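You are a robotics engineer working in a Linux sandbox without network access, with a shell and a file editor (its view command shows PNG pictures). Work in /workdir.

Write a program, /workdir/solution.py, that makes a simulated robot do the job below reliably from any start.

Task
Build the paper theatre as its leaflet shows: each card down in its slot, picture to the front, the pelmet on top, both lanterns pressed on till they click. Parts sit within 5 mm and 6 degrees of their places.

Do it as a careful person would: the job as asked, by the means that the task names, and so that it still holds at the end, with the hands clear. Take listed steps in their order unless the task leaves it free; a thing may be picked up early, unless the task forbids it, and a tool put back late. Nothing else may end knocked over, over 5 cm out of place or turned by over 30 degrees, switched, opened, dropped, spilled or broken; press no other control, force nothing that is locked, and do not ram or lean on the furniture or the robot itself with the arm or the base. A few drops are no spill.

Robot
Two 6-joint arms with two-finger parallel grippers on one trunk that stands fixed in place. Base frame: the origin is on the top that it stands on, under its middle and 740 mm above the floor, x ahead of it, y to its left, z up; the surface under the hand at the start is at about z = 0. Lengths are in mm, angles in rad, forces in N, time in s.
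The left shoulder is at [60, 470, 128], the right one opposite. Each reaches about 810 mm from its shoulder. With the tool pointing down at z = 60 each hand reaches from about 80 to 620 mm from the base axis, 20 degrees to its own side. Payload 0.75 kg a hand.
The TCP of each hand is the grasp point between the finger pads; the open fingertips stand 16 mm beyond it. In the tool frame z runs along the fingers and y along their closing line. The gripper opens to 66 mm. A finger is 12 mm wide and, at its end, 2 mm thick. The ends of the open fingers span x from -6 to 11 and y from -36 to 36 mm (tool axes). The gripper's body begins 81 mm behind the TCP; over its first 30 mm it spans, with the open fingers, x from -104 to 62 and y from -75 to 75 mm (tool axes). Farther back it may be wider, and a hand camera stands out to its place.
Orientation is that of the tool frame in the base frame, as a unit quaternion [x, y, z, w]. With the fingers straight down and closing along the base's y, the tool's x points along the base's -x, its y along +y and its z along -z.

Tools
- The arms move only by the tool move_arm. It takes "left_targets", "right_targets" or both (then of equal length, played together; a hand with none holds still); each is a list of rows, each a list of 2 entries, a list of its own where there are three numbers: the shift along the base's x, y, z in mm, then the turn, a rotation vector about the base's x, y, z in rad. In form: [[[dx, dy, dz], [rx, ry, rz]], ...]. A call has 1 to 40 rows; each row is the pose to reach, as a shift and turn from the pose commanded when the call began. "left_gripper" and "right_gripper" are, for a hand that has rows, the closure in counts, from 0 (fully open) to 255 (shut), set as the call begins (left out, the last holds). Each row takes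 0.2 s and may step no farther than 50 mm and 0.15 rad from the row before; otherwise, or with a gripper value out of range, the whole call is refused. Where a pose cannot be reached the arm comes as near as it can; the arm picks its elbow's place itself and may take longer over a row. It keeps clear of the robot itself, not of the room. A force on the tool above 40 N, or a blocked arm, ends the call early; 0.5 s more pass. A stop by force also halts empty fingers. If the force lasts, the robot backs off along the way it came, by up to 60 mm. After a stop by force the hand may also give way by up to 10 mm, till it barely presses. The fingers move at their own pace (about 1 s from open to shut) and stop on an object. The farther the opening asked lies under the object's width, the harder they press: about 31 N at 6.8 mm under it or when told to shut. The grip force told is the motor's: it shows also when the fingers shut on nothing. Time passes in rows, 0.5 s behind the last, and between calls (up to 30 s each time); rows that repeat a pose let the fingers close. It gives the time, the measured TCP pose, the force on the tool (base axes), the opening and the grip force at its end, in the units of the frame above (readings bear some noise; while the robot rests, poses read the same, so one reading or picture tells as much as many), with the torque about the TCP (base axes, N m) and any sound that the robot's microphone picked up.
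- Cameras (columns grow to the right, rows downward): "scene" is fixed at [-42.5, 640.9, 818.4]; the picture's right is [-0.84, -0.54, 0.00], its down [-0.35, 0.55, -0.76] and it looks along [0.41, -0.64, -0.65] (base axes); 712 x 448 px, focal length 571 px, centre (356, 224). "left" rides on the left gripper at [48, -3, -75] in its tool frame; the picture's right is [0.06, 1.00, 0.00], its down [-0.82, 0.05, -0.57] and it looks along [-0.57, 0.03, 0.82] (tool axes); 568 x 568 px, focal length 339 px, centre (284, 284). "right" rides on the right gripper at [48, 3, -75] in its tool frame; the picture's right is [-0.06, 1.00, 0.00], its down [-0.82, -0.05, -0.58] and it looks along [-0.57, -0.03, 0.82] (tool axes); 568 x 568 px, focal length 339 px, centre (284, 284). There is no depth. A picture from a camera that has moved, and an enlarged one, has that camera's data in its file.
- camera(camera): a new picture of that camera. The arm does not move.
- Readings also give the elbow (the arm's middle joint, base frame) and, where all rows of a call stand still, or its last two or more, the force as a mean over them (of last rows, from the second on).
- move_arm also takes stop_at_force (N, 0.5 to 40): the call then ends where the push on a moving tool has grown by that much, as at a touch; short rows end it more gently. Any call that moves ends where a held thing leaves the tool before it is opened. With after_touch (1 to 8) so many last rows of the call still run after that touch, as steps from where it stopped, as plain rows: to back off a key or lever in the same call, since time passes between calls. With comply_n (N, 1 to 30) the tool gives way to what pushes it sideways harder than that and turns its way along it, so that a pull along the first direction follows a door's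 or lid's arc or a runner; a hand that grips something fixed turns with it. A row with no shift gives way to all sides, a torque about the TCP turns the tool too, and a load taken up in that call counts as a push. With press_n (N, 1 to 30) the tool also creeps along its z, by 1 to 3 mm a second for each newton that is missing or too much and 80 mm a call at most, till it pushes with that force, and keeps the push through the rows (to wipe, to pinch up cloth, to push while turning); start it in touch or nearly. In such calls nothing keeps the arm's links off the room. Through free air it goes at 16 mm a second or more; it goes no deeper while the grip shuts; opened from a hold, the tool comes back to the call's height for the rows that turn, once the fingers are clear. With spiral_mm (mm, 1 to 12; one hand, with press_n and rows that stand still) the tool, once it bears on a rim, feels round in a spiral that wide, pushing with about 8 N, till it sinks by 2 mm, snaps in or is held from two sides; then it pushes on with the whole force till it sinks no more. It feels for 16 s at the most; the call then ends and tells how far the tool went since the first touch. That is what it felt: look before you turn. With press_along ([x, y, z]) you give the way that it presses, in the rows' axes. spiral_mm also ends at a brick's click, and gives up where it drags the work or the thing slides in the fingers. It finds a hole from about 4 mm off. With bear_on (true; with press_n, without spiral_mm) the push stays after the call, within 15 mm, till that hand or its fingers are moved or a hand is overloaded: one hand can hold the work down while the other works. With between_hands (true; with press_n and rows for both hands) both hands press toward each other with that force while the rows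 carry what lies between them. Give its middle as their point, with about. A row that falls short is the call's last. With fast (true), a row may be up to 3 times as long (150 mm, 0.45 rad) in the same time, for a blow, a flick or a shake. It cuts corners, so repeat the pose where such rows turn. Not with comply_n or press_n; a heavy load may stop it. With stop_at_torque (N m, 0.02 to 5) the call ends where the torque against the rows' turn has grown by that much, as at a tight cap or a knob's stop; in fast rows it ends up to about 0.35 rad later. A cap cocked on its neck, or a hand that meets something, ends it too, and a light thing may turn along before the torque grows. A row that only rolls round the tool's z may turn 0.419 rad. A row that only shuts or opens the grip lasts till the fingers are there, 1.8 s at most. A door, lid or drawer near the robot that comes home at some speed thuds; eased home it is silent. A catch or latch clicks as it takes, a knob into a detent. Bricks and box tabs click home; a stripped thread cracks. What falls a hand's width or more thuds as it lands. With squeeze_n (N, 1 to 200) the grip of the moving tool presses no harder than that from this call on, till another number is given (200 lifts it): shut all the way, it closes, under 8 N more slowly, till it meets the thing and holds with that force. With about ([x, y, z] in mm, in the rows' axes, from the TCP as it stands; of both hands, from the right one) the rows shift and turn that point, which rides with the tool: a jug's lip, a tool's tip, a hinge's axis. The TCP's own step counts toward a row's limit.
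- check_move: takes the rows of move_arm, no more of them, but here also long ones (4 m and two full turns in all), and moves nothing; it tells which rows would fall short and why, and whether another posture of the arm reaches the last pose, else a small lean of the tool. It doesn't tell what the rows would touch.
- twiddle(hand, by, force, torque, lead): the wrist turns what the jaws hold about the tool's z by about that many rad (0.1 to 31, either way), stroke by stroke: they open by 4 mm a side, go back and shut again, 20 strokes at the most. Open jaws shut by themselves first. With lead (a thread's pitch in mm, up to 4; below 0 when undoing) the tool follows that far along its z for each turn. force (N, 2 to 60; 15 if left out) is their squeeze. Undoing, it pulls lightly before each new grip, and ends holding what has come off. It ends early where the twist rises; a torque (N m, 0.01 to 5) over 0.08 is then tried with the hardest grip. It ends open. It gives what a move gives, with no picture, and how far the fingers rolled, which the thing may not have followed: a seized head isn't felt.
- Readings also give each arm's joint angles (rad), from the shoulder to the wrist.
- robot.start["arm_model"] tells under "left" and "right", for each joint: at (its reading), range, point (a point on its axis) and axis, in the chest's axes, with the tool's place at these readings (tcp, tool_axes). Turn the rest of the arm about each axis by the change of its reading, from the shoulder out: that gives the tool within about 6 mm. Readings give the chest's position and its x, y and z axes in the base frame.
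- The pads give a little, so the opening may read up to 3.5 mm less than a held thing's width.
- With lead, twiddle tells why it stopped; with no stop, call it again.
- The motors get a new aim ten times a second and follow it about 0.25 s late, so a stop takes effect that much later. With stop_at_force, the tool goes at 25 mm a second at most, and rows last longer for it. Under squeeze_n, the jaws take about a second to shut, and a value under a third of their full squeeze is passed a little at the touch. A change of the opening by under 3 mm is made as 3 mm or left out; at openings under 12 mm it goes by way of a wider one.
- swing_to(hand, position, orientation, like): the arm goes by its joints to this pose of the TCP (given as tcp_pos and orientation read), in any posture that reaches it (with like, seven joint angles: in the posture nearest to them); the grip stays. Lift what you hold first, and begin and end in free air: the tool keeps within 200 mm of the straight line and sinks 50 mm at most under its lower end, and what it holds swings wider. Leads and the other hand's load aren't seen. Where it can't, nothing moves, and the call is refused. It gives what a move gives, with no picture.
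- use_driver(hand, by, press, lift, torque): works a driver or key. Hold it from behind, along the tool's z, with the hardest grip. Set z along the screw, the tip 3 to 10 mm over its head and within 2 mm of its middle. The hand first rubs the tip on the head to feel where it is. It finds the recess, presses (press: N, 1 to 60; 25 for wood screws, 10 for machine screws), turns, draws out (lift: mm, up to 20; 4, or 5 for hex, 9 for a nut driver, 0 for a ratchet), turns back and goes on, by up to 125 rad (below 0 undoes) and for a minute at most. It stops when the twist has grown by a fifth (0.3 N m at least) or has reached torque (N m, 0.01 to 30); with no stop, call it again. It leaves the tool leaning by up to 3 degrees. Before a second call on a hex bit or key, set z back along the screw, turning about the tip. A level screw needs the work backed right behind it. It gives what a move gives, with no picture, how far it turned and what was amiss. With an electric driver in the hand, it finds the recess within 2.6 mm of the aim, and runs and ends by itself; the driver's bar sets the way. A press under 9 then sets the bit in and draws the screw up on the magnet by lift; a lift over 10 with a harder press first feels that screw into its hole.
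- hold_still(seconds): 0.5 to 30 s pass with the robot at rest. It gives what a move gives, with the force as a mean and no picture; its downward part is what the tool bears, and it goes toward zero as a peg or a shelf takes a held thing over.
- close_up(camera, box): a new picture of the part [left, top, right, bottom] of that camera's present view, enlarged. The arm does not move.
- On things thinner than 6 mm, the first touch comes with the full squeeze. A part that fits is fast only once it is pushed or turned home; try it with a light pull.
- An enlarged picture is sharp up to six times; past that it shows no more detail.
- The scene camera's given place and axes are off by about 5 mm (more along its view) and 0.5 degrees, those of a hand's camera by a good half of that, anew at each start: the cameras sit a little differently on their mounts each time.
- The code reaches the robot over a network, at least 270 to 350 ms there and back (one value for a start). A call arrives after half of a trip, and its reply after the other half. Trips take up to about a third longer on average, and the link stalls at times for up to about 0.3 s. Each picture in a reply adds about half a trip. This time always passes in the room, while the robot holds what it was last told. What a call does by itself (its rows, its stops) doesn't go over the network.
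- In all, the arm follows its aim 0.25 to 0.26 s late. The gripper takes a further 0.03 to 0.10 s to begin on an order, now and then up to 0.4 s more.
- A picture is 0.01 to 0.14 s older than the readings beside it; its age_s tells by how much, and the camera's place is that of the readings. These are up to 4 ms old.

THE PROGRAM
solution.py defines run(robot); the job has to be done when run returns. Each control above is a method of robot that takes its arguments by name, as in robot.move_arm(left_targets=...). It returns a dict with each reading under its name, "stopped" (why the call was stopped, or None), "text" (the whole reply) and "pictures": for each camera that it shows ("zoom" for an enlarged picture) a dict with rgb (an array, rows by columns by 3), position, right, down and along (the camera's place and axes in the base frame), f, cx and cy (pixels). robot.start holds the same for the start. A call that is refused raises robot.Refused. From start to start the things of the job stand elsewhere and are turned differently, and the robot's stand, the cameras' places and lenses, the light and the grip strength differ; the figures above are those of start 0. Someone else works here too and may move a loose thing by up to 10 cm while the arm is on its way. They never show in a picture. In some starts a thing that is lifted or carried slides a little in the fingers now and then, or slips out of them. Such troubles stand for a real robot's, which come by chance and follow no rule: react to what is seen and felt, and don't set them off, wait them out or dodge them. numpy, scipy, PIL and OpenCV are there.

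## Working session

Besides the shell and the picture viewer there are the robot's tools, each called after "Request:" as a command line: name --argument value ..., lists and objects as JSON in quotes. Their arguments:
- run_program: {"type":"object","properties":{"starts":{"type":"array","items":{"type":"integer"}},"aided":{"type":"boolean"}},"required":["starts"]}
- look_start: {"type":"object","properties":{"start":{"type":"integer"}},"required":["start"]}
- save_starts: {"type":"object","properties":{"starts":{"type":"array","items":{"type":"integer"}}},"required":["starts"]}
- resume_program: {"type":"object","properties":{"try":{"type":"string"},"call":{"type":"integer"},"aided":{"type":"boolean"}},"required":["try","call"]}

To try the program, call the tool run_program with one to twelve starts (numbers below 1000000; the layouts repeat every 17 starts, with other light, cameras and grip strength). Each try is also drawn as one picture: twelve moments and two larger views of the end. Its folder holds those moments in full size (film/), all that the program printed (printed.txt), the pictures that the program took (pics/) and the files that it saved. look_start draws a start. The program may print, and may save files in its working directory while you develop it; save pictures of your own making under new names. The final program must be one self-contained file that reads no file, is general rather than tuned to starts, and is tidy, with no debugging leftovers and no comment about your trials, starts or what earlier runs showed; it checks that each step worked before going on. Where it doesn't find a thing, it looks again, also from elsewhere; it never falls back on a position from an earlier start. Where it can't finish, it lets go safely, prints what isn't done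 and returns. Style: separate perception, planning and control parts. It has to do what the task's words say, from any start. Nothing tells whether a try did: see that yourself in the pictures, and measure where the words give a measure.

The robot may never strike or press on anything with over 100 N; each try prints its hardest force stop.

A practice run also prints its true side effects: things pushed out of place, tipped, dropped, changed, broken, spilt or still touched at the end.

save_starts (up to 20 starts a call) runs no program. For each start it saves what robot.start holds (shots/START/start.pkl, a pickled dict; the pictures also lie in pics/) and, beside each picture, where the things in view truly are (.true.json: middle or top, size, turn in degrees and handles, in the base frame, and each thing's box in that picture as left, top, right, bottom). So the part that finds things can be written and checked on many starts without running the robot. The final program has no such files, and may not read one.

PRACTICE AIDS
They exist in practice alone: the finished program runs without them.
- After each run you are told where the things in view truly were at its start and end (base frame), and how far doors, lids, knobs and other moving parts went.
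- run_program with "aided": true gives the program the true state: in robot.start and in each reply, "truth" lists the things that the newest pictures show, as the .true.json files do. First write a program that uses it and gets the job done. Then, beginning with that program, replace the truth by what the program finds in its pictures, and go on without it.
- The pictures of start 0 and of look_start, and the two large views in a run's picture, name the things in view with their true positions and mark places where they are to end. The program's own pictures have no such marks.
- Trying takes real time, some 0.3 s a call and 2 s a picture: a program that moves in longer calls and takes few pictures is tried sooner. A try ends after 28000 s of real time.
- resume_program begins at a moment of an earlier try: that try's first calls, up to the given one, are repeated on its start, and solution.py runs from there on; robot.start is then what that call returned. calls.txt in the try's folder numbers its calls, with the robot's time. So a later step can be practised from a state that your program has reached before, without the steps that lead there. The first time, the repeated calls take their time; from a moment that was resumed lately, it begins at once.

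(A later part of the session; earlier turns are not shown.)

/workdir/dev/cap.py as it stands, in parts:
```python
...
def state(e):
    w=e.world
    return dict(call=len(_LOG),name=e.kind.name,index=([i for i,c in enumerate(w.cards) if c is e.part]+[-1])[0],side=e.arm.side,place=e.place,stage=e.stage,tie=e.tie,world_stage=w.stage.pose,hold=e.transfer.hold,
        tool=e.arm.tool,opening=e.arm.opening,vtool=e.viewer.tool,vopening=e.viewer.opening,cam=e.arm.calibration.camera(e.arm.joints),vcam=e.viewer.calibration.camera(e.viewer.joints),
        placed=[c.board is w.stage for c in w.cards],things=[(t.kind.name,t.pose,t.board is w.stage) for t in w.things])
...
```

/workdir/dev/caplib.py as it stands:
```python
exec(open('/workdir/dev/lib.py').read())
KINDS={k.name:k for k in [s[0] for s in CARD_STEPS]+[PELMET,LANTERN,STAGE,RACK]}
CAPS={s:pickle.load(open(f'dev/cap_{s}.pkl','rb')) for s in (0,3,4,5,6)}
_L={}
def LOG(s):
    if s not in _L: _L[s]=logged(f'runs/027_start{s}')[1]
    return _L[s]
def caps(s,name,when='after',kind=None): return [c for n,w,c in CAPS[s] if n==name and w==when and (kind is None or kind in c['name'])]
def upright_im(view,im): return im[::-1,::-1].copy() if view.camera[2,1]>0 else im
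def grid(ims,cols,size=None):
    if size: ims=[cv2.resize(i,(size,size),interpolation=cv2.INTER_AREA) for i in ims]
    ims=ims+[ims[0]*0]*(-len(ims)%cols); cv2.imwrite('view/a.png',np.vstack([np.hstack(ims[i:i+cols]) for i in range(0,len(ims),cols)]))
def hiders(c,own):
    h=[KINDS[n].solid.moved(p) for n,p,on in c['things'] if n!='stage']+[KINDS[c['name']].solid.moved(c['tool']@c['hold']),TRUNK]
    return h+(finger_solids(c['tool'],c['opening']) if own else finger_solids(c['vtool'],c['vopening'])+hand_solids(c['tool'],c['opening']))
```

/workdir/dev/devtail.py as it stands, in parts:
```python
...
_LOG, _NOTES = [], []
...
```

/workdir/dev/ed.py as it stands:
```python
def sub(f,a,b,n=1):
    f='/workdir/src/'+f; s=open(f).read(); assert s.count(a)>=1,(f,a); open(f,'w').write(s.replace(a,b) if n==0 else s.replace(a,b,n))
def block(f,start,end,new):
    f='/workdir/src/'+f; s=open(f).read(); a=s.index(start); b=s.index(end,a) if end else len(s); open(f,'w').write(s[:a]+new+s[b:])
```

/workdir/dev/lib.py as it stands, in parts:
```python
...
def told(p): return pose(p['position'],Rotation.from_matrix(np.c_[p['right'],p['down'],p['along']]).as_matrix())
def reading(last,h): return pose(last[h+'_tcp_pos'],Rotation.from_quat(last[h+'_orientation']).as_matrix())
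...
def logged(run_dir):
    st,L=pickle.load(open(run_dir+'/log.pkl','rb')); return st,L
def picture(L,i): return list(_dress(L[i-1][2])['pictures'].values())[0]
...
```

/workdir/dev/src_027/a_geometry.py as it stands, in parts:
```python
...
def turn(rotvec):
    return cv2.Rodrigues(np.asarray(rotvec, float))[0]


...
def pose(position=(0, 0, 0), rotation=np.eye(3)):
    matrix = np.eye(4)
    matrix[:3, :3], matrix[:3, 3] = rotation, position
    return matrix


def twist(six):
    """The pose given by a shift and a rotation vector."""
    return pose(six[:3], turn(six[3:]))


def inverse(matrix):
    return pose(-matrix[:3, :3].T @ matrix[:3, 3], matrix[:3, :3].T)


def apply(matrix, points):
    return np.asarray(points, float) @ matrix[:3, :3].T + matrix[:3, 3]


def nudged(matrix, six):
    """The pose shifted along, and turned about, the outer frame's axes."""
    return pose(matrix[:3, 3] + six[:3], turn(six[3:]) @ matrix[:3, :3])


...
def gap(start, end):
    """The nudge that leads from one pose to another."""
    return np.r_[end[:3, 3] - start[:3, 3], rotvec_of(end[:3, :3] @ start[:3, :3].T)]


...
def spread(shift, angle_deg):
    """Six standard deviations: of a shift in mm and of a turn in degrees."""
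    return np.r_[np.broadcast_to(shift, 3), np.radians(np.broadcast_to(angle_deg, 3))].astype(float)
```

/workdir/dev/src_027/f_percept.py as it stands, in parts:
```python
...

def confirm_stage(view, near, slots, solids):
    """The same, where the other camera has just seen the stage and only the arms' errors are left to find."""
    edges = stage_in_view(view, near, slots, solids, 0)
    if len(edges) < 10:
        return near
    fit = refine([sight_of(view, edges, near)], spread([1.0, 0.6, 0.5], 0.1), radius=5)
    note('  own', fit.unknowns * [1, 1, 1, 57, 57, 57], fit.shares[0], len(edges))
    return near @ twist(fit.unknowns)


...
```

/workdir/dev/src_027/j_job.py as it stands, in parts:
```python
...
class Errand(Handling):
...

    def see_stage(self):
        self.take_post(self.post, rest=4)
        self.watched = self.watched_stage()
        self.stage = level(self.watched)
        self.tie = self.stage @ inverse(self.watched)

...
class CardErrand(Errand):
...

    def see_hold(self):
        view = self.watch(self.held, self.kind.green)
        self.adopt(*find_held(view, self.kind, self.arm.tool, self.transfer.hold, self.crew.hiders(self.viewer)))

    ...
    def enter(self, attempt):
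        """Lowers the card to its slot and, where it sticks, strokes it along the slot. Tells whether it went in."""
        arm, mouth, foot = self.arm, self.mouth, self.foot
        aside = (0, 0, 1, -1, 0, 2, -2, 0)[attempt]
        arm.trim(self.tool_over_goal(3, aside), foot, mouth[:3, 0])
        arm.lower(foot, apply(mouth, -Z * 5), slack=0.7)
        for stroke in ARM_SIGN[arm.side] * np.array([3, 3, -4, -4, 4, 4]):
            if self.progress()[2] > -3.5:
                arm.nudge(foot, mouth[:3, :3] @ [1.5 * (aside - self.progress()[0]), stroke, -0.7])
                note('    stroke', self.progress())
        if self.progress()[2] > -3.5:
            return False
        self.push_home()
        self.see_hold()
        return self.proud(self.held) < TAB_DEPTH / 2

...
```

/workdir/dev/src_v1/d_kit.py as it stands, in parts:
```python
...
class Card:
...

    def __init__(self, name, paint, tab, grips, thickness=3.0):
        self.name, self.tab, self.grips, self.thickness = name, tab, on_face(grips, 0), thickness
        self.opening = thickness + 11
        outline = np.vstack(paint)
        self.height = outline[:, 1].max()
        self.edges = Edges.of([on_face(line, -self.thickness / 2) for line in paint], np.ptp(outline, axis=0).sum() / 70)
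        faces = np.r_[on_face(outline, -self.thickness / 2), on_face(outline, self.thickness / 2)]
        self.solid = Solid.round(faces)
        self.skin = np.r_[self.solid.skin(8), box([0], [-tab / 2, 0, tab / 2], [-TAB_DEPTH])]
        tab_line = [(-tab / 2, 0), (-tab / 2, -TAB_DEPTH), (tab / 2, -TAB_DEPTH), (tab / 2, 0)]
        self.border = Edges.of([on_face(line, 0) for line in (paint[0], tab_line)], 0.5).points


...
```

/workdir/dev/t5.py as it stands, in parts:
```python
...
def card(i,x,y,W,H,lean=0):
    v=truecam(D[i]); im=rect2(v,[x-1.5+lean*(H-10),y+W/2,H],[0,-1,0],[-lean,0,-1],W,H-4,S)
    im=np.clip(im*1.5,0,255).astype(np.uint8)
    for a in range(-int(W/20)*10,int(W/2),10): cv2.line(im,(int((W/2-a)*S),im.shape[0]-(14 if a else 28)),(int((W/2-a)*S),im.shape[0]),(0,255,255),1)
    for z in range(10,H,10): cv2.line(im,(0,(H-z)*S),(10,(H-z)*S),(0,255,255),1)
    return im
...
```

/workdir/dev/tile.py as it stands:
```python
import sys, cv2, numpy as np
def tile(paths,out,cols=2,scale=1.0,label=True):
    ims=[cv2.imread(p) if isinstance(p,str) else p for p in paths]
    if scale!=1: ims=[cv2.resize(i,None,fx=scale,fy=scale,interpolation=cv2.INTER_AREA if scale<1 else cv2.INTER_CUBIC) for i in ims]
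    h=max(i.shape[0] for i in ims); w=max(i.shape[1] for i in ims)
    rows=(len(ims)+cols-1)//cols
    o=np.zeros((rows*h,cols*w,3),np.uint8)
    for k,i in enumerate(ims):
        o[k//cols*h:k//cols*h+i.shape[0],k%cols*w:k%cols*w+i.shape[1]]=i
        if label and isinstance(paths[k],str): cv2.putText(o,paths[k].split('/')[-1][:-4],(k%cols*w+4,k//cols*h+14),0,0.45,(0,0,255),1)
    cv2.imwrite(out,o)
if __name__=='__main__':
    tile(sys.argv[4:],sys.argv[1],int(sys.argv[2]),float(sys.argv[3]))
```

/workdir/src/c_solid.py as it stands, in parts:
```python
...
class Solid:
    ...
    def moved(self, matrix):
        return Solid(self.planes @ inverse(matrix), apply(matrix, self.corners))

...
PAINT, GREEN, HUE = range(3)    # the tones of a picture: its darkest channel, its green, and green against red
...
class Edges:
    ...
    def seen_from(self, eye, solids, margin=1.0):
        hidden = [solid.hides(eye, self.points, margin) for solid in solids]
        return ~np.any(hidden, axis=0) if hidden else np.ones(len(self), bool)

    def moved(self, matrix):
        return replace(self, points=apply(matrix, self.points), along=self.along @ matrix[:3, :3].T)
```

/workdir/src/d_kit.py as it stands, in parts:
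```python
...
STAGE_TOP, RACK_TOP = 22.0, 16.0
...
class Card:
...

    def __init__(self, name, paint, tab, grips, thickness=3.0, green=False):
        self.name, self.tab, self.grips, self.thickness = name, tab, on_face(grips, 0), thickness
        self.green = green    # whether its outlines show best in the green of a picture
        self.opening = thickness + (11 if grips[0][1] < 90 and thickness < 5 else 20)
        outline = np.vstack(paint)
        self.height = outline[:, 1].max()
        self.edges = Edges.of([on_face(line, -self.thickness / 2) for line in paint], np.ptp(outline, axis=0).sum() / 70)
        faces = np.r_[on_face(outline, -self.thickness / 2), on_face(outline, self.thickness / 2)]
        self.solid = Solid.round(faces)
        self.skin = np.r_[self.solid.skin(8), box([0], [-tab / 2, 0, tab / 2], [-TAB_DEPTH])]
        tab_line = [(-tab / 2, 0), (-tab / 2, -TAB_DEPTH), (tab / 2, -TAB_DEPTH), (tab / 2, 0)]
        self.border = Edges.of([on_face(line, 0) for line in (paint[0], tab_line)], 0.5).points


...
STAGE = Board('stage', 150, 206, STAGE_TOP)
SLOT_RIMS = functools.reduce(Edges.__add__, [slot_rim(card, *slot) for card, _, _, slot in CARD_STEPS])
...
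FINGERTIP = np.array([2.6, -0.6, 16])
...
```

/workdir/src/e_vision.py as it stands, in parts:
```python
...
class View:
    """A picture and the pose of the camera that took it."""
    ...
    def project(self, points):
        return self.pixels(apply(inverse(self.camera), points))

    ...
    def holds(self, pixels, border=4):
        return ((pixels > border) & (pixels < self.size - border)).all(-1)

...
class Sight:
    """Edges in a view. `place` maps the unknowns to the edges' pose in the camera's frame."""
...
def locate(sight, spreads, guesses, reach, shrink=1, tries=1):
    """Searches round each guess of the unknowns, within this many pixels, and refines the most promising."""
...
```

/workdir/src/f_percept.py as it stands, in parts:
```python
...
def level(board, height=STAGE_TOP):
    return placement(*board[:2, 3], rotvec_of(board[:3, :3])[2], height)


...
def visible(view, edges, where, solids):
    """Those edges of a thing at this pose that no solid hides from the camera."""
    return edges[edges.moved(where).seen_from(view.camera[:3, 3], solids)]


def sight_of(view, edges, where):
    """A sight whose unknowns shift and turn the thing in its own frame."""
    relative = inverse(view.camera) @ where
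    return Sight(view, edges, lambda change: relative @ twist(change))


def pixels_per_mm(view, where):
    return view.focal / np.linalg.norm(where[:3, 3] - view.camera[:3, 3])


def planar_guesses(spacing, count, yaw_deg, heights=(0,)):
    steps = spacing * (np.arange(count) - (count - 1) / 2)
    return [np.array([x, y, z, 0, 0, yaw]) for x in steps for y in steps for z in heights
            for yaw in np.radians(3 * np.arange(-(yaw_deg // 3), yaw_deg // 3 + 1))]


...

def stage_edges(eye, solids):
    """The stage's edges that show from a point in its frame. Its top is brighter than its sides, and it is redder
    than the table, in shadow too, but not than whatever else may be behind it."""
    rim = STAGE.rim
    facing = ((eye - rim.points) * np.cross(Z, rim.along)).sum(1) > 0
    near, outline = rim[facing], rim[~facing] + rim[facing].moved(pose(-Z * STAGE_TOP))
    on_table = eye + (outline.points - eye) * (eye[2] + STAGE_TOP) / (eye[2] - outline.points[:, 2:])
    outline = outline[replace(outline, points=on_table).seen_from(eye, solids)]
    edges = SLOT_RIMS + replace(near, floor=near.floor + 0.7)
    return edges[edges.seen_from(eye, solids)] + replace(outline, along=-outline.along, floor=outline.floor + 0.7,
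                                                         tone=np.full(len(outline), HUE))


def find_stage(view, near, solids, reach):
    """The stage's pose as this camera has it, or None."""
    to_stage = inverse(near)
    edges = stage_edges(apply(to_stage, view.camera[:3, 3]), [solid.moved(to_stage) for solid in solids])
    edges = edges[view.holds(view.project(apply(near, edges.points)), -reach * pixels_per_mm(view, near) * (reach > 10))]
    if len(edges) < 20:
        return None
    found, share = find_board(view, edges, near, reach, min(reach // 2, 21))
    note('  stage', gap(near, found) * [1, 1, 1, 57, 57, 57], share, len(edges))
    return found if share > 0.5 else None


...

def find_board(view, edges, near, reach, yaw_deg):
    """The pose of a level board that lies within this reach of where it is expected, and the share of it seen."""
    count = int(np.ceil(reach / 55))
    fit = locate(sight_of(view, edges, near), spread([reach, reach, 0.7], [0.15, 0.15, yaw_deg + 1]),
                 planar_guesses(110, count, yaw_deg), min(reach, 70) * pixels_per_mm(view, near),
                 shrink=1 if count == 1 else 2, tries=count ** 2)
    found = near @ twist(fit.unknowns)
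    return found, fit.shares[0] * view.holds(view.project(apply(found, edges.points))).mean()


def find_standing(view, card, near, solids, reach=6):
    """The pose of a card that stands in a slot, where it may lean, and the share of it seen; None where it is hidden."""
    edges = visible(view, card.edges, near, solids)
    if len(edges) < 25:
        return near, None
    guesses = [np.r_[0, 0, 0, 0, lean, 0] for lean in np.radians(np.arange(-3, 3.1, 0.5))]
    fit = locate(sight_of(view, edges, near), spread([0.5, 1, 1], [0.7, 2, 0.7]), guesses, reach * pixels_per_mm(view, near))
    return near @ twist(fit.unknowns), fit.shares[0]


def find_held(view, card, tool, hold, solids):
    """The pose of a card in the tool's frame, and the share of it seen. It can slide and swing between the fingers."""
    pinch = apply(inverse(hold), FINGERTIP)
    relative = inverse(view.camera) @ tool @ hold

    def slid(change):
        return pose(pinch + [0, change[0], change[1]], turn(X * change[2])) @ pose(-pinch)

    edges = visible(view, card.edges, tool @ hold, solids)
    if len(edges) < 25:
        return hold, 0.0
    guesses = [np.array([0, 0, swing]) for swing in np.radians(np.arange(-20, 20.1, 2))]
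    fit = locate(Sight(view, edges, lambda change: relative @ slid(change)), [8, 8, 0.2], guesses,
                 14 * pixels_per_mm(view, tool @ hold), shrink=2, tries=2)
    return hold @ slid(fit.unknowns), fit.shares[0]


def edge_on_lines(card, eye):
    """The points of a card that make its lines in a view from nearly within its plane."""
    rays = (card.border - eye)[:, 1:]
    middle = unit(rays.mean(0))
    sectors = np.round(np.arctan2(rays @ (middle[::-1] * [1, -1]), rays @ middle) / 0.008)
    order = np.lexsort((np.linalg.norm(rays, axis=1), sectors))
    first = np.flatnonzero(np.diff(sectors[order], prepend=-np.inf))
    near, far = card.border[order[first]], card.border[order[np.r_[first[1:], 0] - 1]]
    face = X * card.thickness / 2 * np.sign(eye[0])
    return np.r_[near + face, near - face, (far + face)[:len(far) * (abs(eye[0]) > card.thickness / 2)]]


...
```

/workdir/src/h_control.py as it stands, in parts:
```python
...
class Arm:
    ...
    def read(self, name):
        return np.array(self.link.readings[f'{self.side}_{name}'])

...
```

```bash
cd /workdir && python3 - <<'EOF'
exec(open('/workdir/dev/ed.py').read())
block('f_percept.py','def stage_edges(','def find_stage(','''def stage_edges(eye, solids):
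    """The stage's edges that show from a point in its frame. Its top is brighter than its sides, and it is redder
    than the open table, in shadow too."""
    rim = STAGE.rim
    facing = ((eye - rim.points) * np.cross(Z, rim.along)).sum(1) > 0
    near, outline = rim[facing], rim[~facing & (rim.along[:, 0] == 0)] + rim[facing].moved(pose(-Z * STAGE_TOP))
    edges = (SLOT_RIMS + replace(near, floor=near.floor + 0.7)
             + replace(outline, along=-outline.along, floor=outline.floor + 0.7, tone=np.full(len(outline), HUE)))
    return edges[edges.seen_from(eye, solids)]


''')
block('f_percept.py','def find_board(','def find_standing(','''def find_board(view, edges, near, reach, yaw_deg):
    """The pose of a level board that lies within this reach of where it is expected, and the share of it seen."""
    count = int(np.ceil(reach / 55))
    fit = locate(sight_of(view, edges, near), spread([reach, reach, 1.0], [0.2, 0.2, yaw_deg + 1]),
                 planar_guesses(110, count, yaw_deg), min(reach, 70) * pixels_per_mm(view, near),
                 shrink=1 if count == 1 else 2, tries=count ** 2)
    found = near @ twist(fit.unknowns)
    return found, fit.shares[0] * view.holds(view.project(apply(found, edges.points))).mean()


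''')
block('f_percept.py','def find_held(','def edge_on_lines(','''def find_held(view, card, tool, hold, solids):
    """The pose of a card in the tool's frame, and the share of it seen. It can slide and swing between the fingers."""
    pinch = apply(inverse(hold), FINGERTIP)
    relative = inverse(view.camera) @ tool @ hold

    def slid(change):
        return pose(pinch + change[:3], turn(change[3:])) @ pose(-pinch)

    edges = visible(view, card.edges, tool @ hold, solids)
    if len(edges) < 25:
        return hold, 0.0
    guesses = [np.r_[0, 0, 0, swing, 0, 0] for swing in np.radians(np.arange(-20, 20.1, 2))]
    fit = locate(Sight(view, edges, lambda change: relative @ slid(change)), spread([0.3, 2, 3], [10, 0.1, 0.1]), guesses,
                 14 * pixels_per_mm(view, tool @ hold), shrink=2, tries=2)
    return hold @ slid(fit.unknowns), fit.shares[0]


''')
sub('d_kit.py','''thickness=3.0, green=False):''','''thickness=3.0):''')
sub('d_kit.py','''        self.green = green    # whether its outlines show best in the green of a picture\n''','')
EOF
cat > /tmp/c.py <<'EOF'
exec(open('/workdir/dev/caplib.py').read())
for s in map(int,sys.argv[1:]):
    C=CAPS[s]; print(s); done=set()
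    for i,(n,w,c) in enumerate(C):
        if (n,w)!=('see_stage','after') or c['name']=='lantern' or (c['index'],c['name']) in done: continue
        done.add((c['index'],c['name'])); nxt=lambda name,when: next((x for a,b,x in C[i:] if (a,b)==(name,when)),None)
        o,h,ph,en=nxt('confirm_stage','after'),nxt('see_hold','before'),nxt('push_home','before'),nxt('enter','after')
        if o is None: continue
        _NOTES.clear(); kind=KINDS[c['name']]
        v=View(picture(LOG(s),c['call']),c['vcam']); W=find_stage(v,C[i-1][2]['world_stage'],hiders(c,False),6)
        ov=View(picture(LOG(s),o['call']),o['cam']); O=find_stage(ov,level(W if W is not None else c['stage']),hiders(o,True),5)
        line=f"  {c['name'][:11]:12s}"+' '.join(' '.join(x.split()[-2:]) .ljust(9) for x in _NOTES)
        if W is None or O is None: print(line); continue
        p=picture(LOG(s),h['call']+1); hv=View(p,O@inverse(W)@h['vcam'])
        hid=[x for x in hiders(h,False)]; hid.pop(len([1 for t in h['things'] if t[0]!='stage']))
        hold,sh=find_held(hv,kind,h['tool'],h['hold'],hid)
        line+=f" own-view {gap(level(W),O)[[0,1,2,5]]*[1,1,1,57]} vs old {gap(o['stage'],O)[:2]} held {gap(np.eye(4),inverse(h['hold'])@hold)[:3]} {sh:.2f}"
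        if ph and ph['call']<en['call']: line+=f" in x {apply(inverse(O@c['place'])@ph['tool']@hold,kind.foot)[:2]}"
        print(line.replace('  ',' '))
EOF
python3 /tmp/c.py 0 3 5 > /tmp/c1.txt & python3 /tmp/c.py 4 6 > /tmp/c2.txt; wait; cat /tmp/c1.txt /tmp/c2.txt
```

```text
0
 flower bed 1.00 379 0.96 159 own-view [ 2.59 -0.59 -0.12 -0.18] vs old [1.97 0.08] held [-0.52 2.48 1.62] 0.92 in x [-3.08 4.03]
 goose    0.90 315 0.99 158 own-view [ 2.35 -0.14 0.09 -0.02] vs old [1.49 0.31] held [0.06 0.91 2.26] 0.92
 owl     0.98 249 0.97 117 own-view [-1.43 0.86 0.54 0.13] vs old [-1.13 0.3 ] held [-1.47 0.15 0.44] 0.87 in x [-0.14 -0.71]
 cake    0.94 301 0.96 161 own-view [-1.05 1.09 0.2  0.04] vs old [-1.01 0.4 ] held [-1.04 0.02 -0.71] 1.00 in x [ 0.41 -0.8 ]
 hills    0.99 223 0.94 142 own-view [-1.3  1.  0.41 0.24] vs old [-0.87 -0.01] held [-1.1  0.78 -0.74] 0.98 in x [-0.16 0.62]
 fir tree  0.92 223 0.98 113 own-view [ 1.94 -0.8  0.18 0.01] vs old [ 1.94 -0.33] held [ 1.18 -0.03 -0.37] 0.98 in x [-0.66 -0.18]
 fir tree  0.94 173 1.00 98  own-view [ 2.63 0.13 0.04 -0.02] vs old [1.85 0.32] held [0.58 0.65 0.36] 0.80 in x [0.77 1.8 ]
 blossom tre 0.98 155 0.92 86  own-view [ 2.43 -0.98 0.45 -0.28] vs old [1.27 0.54] held [1.02 0.74 0.47] 0.97 in x [0.1 0.15]
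 blossom tre 0.93 118 0.98 125 own-view [1.07 0.23 0.54 0.1 ] vs old [1.44 0.18] held [0.99 0.51 1.28] 0.93 in x [-0.15 0.96]
 night sky  0.85 114 0.68 56  own-view [ 1.92 3.16 1.03 -1.55] vs old [2.7 2.96] held [0.68 2.78 2.36] 0.65 in x [0.52 0.91]
 left curtai 0.99 158 0.94 52  own-view [ 1.8 -1.05 1.06 -0.18] vs old [1.7 0.03] held [0.46 0.43 1.23] 0.96 in x [-3.14 -1.58]
 right curta 0.95 86  0.97 78  own-view [ 1.45 -0.47 1.37 -0.21] vs old [ 2.42 -0.29] held [0.26 1.37 3.38] 0.99 in x [-0.82 3.5 ]
 pelmet   0.94 123 0.82 57  own-view [ 2.1 -0.6 -0.22 -0.37] vs old [-1.02 0.51] held [ 1.69 1.21 -1. ] 0.88
3
 flower bed 0.96 299 0.98 133 own-view [-0.83 -1.3  0.96 0.47] vs old [-0.66 -1.03] held [-0.86 -1.28 -0.23] 0.97 in x [-1.15 3.87]
 goose    0.96 371 1.00 169 own-view [-0.8  2.55 0.87 -0.16] vs old [0.09 2.15] held [-0.93 2.23 0.7 ] 0.93
 owl     0.98 293 0.98 129 own-view [-0.28 -1.32 1.11 0.18] vs old [-0.57 -0.91] held [-1.44 -2.63 0.25] 0.90 in x [-0.36 -1.45]
 cake    0.94 304 0.98 159 own-view [-0.5 -1.13 0.88 0.18] vs old [-0.52 -1.21] held [-0.79 -2.05 -0.31] 0.98 in x [0.25 0.42]
 hills    0.97 237 0.96 103 own-view [-0.04 -0.88 0.66 0.25] vs old [-0.15 -0.83] held [-0.71 -0.67 0.77] 0.98 in x [-0.31 0.51]
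 fir tree  0.96 205 0.98 126 own-view [ 0.06 1.28 0.72 -0.22] vs old [0.  2.06] held [ 0.67 1.41 -1.34] 0.99 in x [ 1.13 -1.2 ]
 fir tree  0.92 228 1.00 123 own-view [-0.92 1.45 0.65 -0.11] vs old [-0.27 2.37] held [ 0.35 1.53 -1.68] 0.98 in x [ 1.87 -0.4 ]
 blossom tre 0.91 208 0.99 89  own-view [-1.06 0.48 0.69 -0.16] vs old [-0.52 1.82] held [ 0.01 1.12 -0.85] 0.97 in x [-0.16 -0.72]
 blossom tre 0.96 126 0.97 132 own-view [-1.27 1.52 0.58 -0.27] vs old [-0.17 1.98] held [ 0.4  0.54 -0.63] 0.99 in x [ 0.49 -1.36]
 night sky  0.86 119 1.00 37  own-view [ 1.08 -2.34 0.88 -0.22] vs old [-0.42 -0.99] held [ 0.58 -2.42 0.61] 0.96 in x [ 1.28 -4.15]
 left curtai 0.98 169 1.00 50  own-view [-0.67 2.2  1.2 -0.25] vs old [0.72 2.23] held [ 0.09 0.9 -0.35] 0.94 in x [-1.73 -2.76]
 right curta 0.91 120 0.99 75  own-view [-1.58 1.26 1.86 -0.32] vs old [1.19 1.97] held [-0.4  1.36 0.78] 0.91 in x [-0.83 4.87]
 pelmet   0.92 124 0.93 54  own-view [-0.34 1.34 0.07 -0.34] vs old [-2.29 2.77] held [ 1.08 -0.46 -2.88] 0.99
5
 flower bed 0.91 343 0.99 126 own-view [-1.58 1.24 0.47 -0.07] vs old [-1.01 0.72] held [-0.56 -0.16 0.65] 0.98 in x [ 0.1 -0.9]
 goose    0.97 266 0.98 150 own-view [-0.98 0.25 0.5  0.19] vs old [-0.2 -0.58] held [-0.33 0.4  0.51] 0.97 in x [-0.14 0.3 ]
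 owl     0.94 322 0.97 146 own-view [-0.95 1.06 0.71 0.14] vs old [-0.2  0.64] held [-0.92 0.88 -0.12] 0.95 in x [-0.14 0.6 ]
 cake    0.98 267 0.98 110 own-view [-0.66 -0.27 0.51 0.06] vs old [-0.52 0.9 ] held [-0.18 0.93 -0.95] 1.00 in x [1.  0.79]
 hills    0.98 228 0.94 147 own-view [-0.97 0.57 0.12 -0.07] vs old [-0.31 0.99] held [-0.58 0.73 -0.28] 1.00 in x [-0.04 0.44]
 fir tree  0.90 223 0.92 118 own-view [ 1.49 -1.02 1.22 0.09] vs old [ 0.65 -0.41] held [ 1.23 -1.17 -1.16] 0.96 in x [ 0.61 -0.75]
 fir tree  0.92 223 0.97 108 own-view [ 2.11 -0.76 0.64 0.14] vs old [ 0.92 -0.26] held [ 0.76 0.11 -0.34] 0.99 in x [-0.13 -0.33]
 blossom tre 0.96 191 0.93 72  own-view [ 1.11 -0.86 0.85 0.1 ] vs old [ 0.58 -0.72] held [ 0.54 -1.33 0.1 ] 0.91 in x [ 0.25 -0.62]
 blossom tre 0.98 161 0.93 134 own-view [ 1.18 -1.81 0.82 0.21] vs old [ 0.72 -0.92] held [ 0.3 -0.75 -0.33] 0.96 in x [-1.33 1.7 ]
4
 flower bed 1.00 370 0.98 126 own-view [-1.07 1.14 0.55 0.08] vs old [-1.05 0.77] held [-1.3 -0.57 0.54] 0.97 in x [-0.62 0.28]
 goose    0.99 369 0.98 133 own-view [-0.83 0.42 0.19 0.2 ] vs old [-0.59 0.62] held [-0.74 -0.88 -0.3 ] 0.96 in x [-1.59 -3.64]
 owl     0.97 278 0.98 183 own-view [-0.2  0.35 0.97 0.07] vs old [-0.89 0.04] held [-1.33 -0.39 1.17] 0.98 in x [-0.25 -0.24]
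 cake    0.98 326 0.98 102 own-view [-0.11 -0.04 0.5  0.15] vs old [-0.7 0.3] held [-0.09 -0.15 0.52] 0.97 in x [ 1.07 -0.19]
 hills    1.00 278 1.00 90  own-view [-0.24 0.68 0.43 0.04] vs old [-0.83 0.58] held [-1.11 -0.54 0.6 ] 0.94 in x [ 0.33 -0.54]
 fir tree  0.92 234 0.98 123 own-view [ 0.63 0.72 -0.22 0.25] vs old [-0.38 0.14] held [ 0.74 -2.2 -0.51] 0.98 in x [ 0.42 -0.45]
 fir tree  0.99 153 1.00 105 own-view [-0.25 0.51 0.05 0.12] vs old [-0.82 0.62] held [ 0.74 -3.74 -0.73] 0.98 in x [ 1.43 -1.84]
 blossom tre 0.93 208 0.99 85  own-view [-0.31 0.88 0.16 0.21] vs old [-0.45 0.82] held [ 0.12 -2.4 -0.46] 0.94 in x [ 0.55 -1.86]
 blossom tre 0.97 140 0.96 132 own-view [0.01 0.44 0.22 0.19] vs old [-0.8  0.04] held [-0.25 -2.62 0.14] 0.95 in x [ 0.43 -0.88]
 night sky  0.94 158 0.88 49  own-view [-0.22 0.56 0.67 0.2 ] vs old [-0.45 0.51] held [ 0.46 0.94 -2.46] 1.00 in x [-0.09 -0.69]
 left curtai 0.96 178 0.96 47  own-view [-1.71 -0.07 0.81 0.19] vs old [-0.12 1.52] held [-0.31 -3.67 -1.27] 0.99 in x [-0.05 -1.85]
 right curta 0.92 118 0.95 86  own-view [ 0.35 -0.59 0.84 0.15] vs old [-0.43 0.14] held [ 0.56 -1.7  0.51] 0.91
 pelmet   0.84 127 0.93 67  own-view [ 1.48 -1.73 1.55 0.14] vs old [-1.71 -0.27] held [ 1.56 -4.41 -1.67] 0.91 in x [-2.29 -4.32]
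6
 flower bed 0.98 391 1.00 127 own-view [-1.99 3.58 0.54 -0.06] vs old [-0.87 2.78] held [-0.85 0.07 0.81] 0.88 in x [0.82 0.66]
 goose    0.96 349 1.00 152 own-view [-2.11 1.18 0.56 -0.08] vs old [-1.25 1.02] held [-1.07 0.65 -0.08] 0.86 in x [ 0.26 -0.78]
 owl     0.99 281 0.97 208 own-view [-1.62 -0.06 1.04 -0.17] vs old [-1.19 0.67] held [-1.2  0.6  1.55] 0.91 in x [-0.22 -0.74]
 cake    0.95 331 0.99 130 own-view [-1.61 0.33 0.77 -0.15] vs old [-1.23 0.9 ] held [-0.8  0.17 -0.39] 0.99 in x [ 0.35 -0.78]
 hills    0.99 243 1.00 99  own-view [-0.76 -0.06 0.65 -0. ] vs old [-0.7 1. ] held [-1.09 0.61 1.63] 0.98 in x [-1.58 -2.09]
 fir tree  0.96 208 0.99 125 own-view [-1.46 1.42 0.19 -0.2 ] vs old [-1.29 1.17] held [ 0.06 -0.76 -1.02] 0.98 in x [ 1.47 -2.02]
 fir tree  0.99 122 1.00 121 own-view [-1.95 0.78 0.29 -0.13] vs old [-1.15 1.15] held [ 0.08 -0.53 -1.22] 1.00 in x [-0.78 -1.89]
 blossom tre 0.97 185 0.97 89  own-view [-1.63 2.08 0.53 -0.25] vs old [-1.61 1.21] held [-0.61 -0.17 -0.47] 0.94 in x [ 1.08 -1.13]
 blossom tre 0.97 104 0.98 129 own-view [-2.38 1.36 0.41 -0.04] vs old [-0.95 1.4 ] held [-0.67 0.16 -0.16] 0.95 in x [-0.83 -1.25]
 night sky  0.89 82  1.00 33  own-view [-1.33 0.91 1.08 0.37] vs old [-0.73 1.41] held [0.79 3.07 1.13] 0.96 in x [ 1.68 -2.1 ]
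 left curtai 0.99 162 1.00 50  own-view [-2.54 0.88 0.7 -0.1 ] vs old [-1.2  1.51] held [-0.26 -0.98 -1.18] 0.97 in x [ 1.22 -2.88]
 right curta 1.00 79  0.96 78  own-view [-2.01 1.36 0.64 -0.29] vs old [-0.47 0.89] held [-1.25 -0.48 0.42] 0.93
 pelmet   0.93 123 1.00 60  own-view [-2.35 2.61 1.6 -0.34] vs old [-9.17 3.87] held [ 0.55 0.95 -1.27] 0.96
```

```bash
cd /workdir && cat > /tmp/d.py <<'EOF'
exec(open('/workdir/dev/caplib.py').read())
for s in (0,6):
    st,L=logged(f'runs/027_start{s}')
    print([k for k in L[caps(s,'confirm_stage')[0]['call']-1][2]])
    for c in caps(s,'confirm_stage')[2:7]:
        i=c['call']-1; p=picture(L,i+1); h=c['side']
        last=next(L[j][2] for j in range(i,-1,-1) if h+'_tcp_pos' in L[j][2]); m0=inverse(reading(st,h))@told(st['pictures'][h])
        print(s,c['name'],L[i][0],gap(reading(last,h)@m0,told(p))*[1,1,1,57,57,57],p.get('age_s'))
EOF
python3 /tmp/d.py
```

```text
['stopped', 'text', 'taken', 'pictures']
0 lantern camera [-1.68  0.12  0.43 -0.16  0.12  0.  ] 0.04
0 flower bed camera [-1.83 -0.02  0.56 -0.12  0.05  0.08] 0.042
0 goose camera [-1.51 -0.31  0.14 -0.09  0.04  0.01] 0.025
0 goose camera [-1.48  0.62  0.03 -0.23  0.08  0.02] 0.049
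0 owl camera [ 0.6  -0.04 -0.15 -0.06 -0.14  0.09] 0.04
['stopped', 'text', 'taken', 'pictures']
6 lantern camera [ 0.71 -1.26 -0.63  0.   -0.05  0.1 ] 0.053
6 flower bed camera [ 0.68 -1.04 -0.62 -0.01 -0.11 -0.02] 0.03
6 flower bed camera [ 1.15 -1.26 -0.56  0.07 -0.03 -0.  ] 0.025
6 flower bed camera [ 1.31 -1.14 -0.21  0.03 -0.05  0.03] 0.026
6 goose camera [ 1.14 -1.41 -0.64  0.13 -0.07  0.04] 0.048
```

```bash
cd /workdir && cat > /tmp/d.py <<'EOF'
exec(open('/workdir/dev/caplib.py').read())
for s in (0,6):
    st,L=logged(f'runs/027_start{s}')
    for c in caps(s,'see_hold')[2:14:3]:
        i=c['call']-1; p=picture(L,i+1); h='left' if c['side']=='right' else 'right'
        last=next(L[j][2] for j in range(i,-1,-1) if h+'_tcp_pos' in L[j][2]); nxt=next(L[j][2] for j in range(i,10**4) if h+'_tcp_pos' in L[j][2]); m0=inverse(reading(st,h))@told(st['pictures'][h])
        print(s,c['name'],h,gap(reading(last,h)@m0,told(p))*[1,1,1,57,57,57],'moved',gap(reading(last,h),reading(nxt,h))[:3], 'in tool',gap(np.eye(4),inverse(m0)@inverse(reading(last,h))@told(p))*[1,1,1,57,57,57])
EOF
python3 /tmp/d.py
```

```text
0 goose left [-0.35 -0.29 -0.11 -0.04 -0.13  0.07] moved [ 0.2 -0.2  0. ] in tool [-0.11 -0.43 -0.11 -0.13 -0.05 -0.05]
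0 owl right [-0.39  0.04  0.64  0.07  0.09  0.12] moved [0.  0.  0.1] in tool [ 0.14  0.52 -0.52  0.07  0.14  0.05]
0 cake right [ 0.34  0.21  0.41  0.03  0.02 -0.01] moved [0. 0. 0.] in tool [ 0.22  0.53 -0.02  0.02  0.01  0.02]
0 fir tree left [-0.44 -0.11 -0.11 -0.03 -0.01  0.04] moved [0.  0.1 0.1] in tool [ 0.03 -0.37 -0.29 -0.03 -0.   -0.04]
6 flower bed left [-0.52  0.82 -0.31  0.03 -0.08 -0.03] moved [0.  0.1 0.1] in tool [-0.09 -0.52 -0.87 -0.01 -0.    0.09]
6 flower bed left [-0.14  0.79 -0.26  0.02 -0.04 -0.12] moved [0. 0. 0.] in tool [ 0.23 -0.46 -0.66 -0.01 -0.11  0.07]
6 owl left [-0.21 -0.19  0.26  0.02  0.05 -0.14] moved [ 0.  -0.6  0. ] in tool [-0.26 -0.08 -0.28  0.11 -0.05  0.09]
6 cake left [-0.08 -0.18  0.33  0.01 -0.02  0.02] moved [ 0.1 -0.4 -0.5] in tool [-0.3   0.06 -0.23 -0.03  0.01 -0.  ]
```

```bash
cd /workdir && cat > /tmp/d.py <<'EOF'
exec(open('/workdir/dev/lib.py').read())
for s in (0,6,4):
  st,L=logged(f'runs/027_start{s}')
  for h in ('left','right'):
    rows=[(reading(st,h),told(st['pictures'][h]),0,st[h+'_joint angles'])]; last=st
    for i,(n,a,r) in enumerate(L):
        if h+'_tcp_pos' in r: last=r; own=h+'_targets' in a
        if r.get('pictures') and a.get('camera')==h: rows.append((reading(last,h),told(list(r['pictures'].values())[0]),own,last[h+'_joint angles']))
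    m0=inverse(rows[0][0])@rows[0][1]
    def res(p): return np.array([gap(nudged(T@m0@twist(p[:6]),p[6:]),C) for T,C,_,_ in rows])*[1,1,1,57,57,57]
    own=np.array([r[2] for r in rows],bool)
    p=least_squares(lambda p:res(p).ravel(),np.zeros(12),loss='soft_l1',f_scale=.1).x
    print(s,h,len(rows),'before',res(np.zeros(12)).std(0),'after: rest',res(p)[~own].std(0),'just moved',res(p)[own].std(0),'\n    base offset',p[6:]*[1,1,1,57,57,57])
EOF
python3 /tmp/d.py
```

```text
0 left 115 before [0.32 0.2  0.24 0.05 0.05 0.05] after: rest [0.16 0.18 0.21 0.04 0.05 0.04] just moved [0.15 0.16 0.21 0.05 0.05 0.05] 
    base offset [ 0.17 -0.55 -0.06 -0.06 -0.06  0.01]
0 right 73 before [0.73 0.29 0.38 0.08 0.05 0.06] after: rest [0.19 0.18 0.21 0.04 0.04 0.04] just moved [0.16 0.18 0.18 0.04 0.05 0.05] 
    base offset [-0.85 -0.69 -0.1  -0.07 -0.04  0.07]
6 left 105 before [0.19 0.32 0.26 0.06 0.05 0.04] after: rest [0.15 0.14 0.17 0.05 0.05 0.04] just moved [0.14 0.13 0.25 0.06 0.05 0.04] 
    base offset [ 0.3   0.45 -0.12  0.01 -0.05 -0.04]
6 right 67 before [0.45 0.34 0.29 0.05 0.05 0.04] after: rest [0.01 0.06 0.05 0.02 0.04 0.03] just moved [0.19 0.18 0.17 0.05 0.04 0.04] 
    base offset [ 0.99 -0.1  -0.26  0.04 -0.05 -0.05]
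4 left 148 before [0.21 0.29 0.27 0.08 0.06 0.07] after: rest [0.18 0.16 0.18 0.05 0.05 0.04] just moved [0.17 0.18 0.3  0.05 0.05 0.05] 
    base offset [ 0.13  0.42 -0.13 -0.07  0.13  0.04]
4 right 67 before [0.39 0.22 0.25 0.05 0.07 0.06] after: rest [0.06 0.23 0.06 0.03 0.02 0.04] just moved [0.19 0.16 0.16 0.04 0.05 0.05] 
    base offset [ 0.84  0.07 -0.04 -0.07  0.13  0.02]
```

```bash
cd /workdir && wc -l src/*.py && cat src/0_head.py src/a_geometry.py src/b_chain.py
```

```text
   11 src/0_head.py
   56 src/a_geometry.py
   41 src/b_chain.py
   79 src/c_solid.py
  182 src/d_kit.py
  162 src/e_vision.py
  200 src/f_percept.py
  106 src/f_percept2.py
  307 src/g_plan.py
  194 src/h_control.py
  141 src/i_crew.py
  416 src/j_job.py
  107 src/k_build.py
 2002 total
"""Builds the paper theatre: lanterns, cards and pelmet, in the order of its leaflet."""
import functools
import itertools
from dataclasses import dataclass, replace

import cv2
import numpy as np
from scipy.optimize import least_squares, minimize
from scipy.spatial import ConvexHull
from scipy.spatial.distance import cdist
from scipy.spatial.transform import Rotation
# ======================================================================================================
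# Geometry: poses are 4 x 4 matrices, lengths in mm, angles in rad
# ======================================================================================================

X, Y, Z = np.eye(3)


def turn(rotvec):
    return cv2.Rodrigues(np.asarray(rotvec, float))[0]


def rotvec_of(rotation):
    return Rotation.from_matrix(rotation).as_rotvec()


def pose(position=(0, 0, 0), rotation=np.eye(3)):
    matrix = np.eye(4)
    matrix[:3, :3], matrix[:3, 3] = rotation, position
    return matrix


def twist(six):
    """The pose given by a shift and a rotation vector."""
    return pose(six[:3], turn(six[3:]))


def inverse(matrix):
    return pose(-matrix[:3, :3].T @ matrix[:3, 3], matrix[:3, :3].T)


def apply(matrix, points):
    return np.asarray(points, float) @ matrix[:3, :3].T + matrix[:3, 3]


def nudged(matrix, six):
    """The pose shifted along, and turned about, the outer frame's axes."""
    return pose(matrix[:3, 3] + six[:3], turn(six[3:]) @ matrix[:3, :3])


def shifted(matrix, shift):
    return pose(matrix[:3, 3] + shift, matrix[:3, :3])


def gap(start, end):
    """The nudge that leads from one pose to another."""
    return np.r_[end[:3, 3] - start[:3, 3], rotvec_of(end[:3, :3] @ start[:3, :3].T)]


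def unit(vectors):
    vectors = np.asarray(vectors, float)
    return vectors / np.maximum(np.linalg.norm(vectors, axis=-1, keepdims=True), 1e-9)


def spread(shift, angle_deg):
    """Six standard deviations: of a shift in mm and of a turn in degrees."""
    return np.r_[np.broadcast_to(shift, 3), np.radians(np.broadcast_to(angle_deg, 3))].astype(float)
class Chain:
    """The kinematics of one arm, as its motors read it."""

    def __init__(self, model, chest):
        moving = [i for i, axis in enumerate(model['axis']) if np.any(axis)]
        self.moving = moving
        self.rest = np.array(model['at'])[moving]
        self.limits = np.array(model['range'])[moving]
        self.points = apply(chest, np.array(model['point'])[moving])
        self.axes = unit(np.array(model['axis'])[moving]) @ chest[:3, :3].T
        self.home = chest @ pose(model['tcp'], Rotation.from_matrix(np.array(model['tool_axes']).T).as_matrix())

    def walk(self, joints):
        """The tool's pose, and each joint's place and axis."""
        carry, points, axes = np.eye(4), [], []
        for point, axis, angle in zip(self.points, self.axes, joints - self.rest):
            points.append(apply(carry, point))
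            axes.append(carry[:3, :3] @ axis)
            rotation = turn(axis * angle)
            carry = carry @ pose(point - rotation @ point, rotation)
        return carry @ self.home, np.array(points), np.array(axes)

    def forward(self, joints):
        return self.walk(joints)[0]

    def jacobian(self, joints):
        tool, points, axes = self.walk(joints)
        return tool, np.c_[np.cross(axes, tool[:3, 3] - points), axes].T

    def solve(self, target, seed):
        """The joint angles near the seed that reach the target, or None."""
        joints, scale = np.array(seed, float), np.r_[1, 1, 1, 200, 200, 200]
        for _ in range(40):
            tool, jacobian = self.jacobian(joints)
            error, jacobian = gap(tool, target) * scale, jacobian * scale[:, None]
            if np.abs(error).max() < 0.01:
                return joints
            step = np.linalg.solve(jacobian.T @ jacobian + np.eye(6), jacobian.T @ error)
            step *= min(1.0, 0.3 / np.abs(step).max())
            joints = np.clip(joints + step, self.limits[:, 0], self.limits[:, 1])
        return None
```

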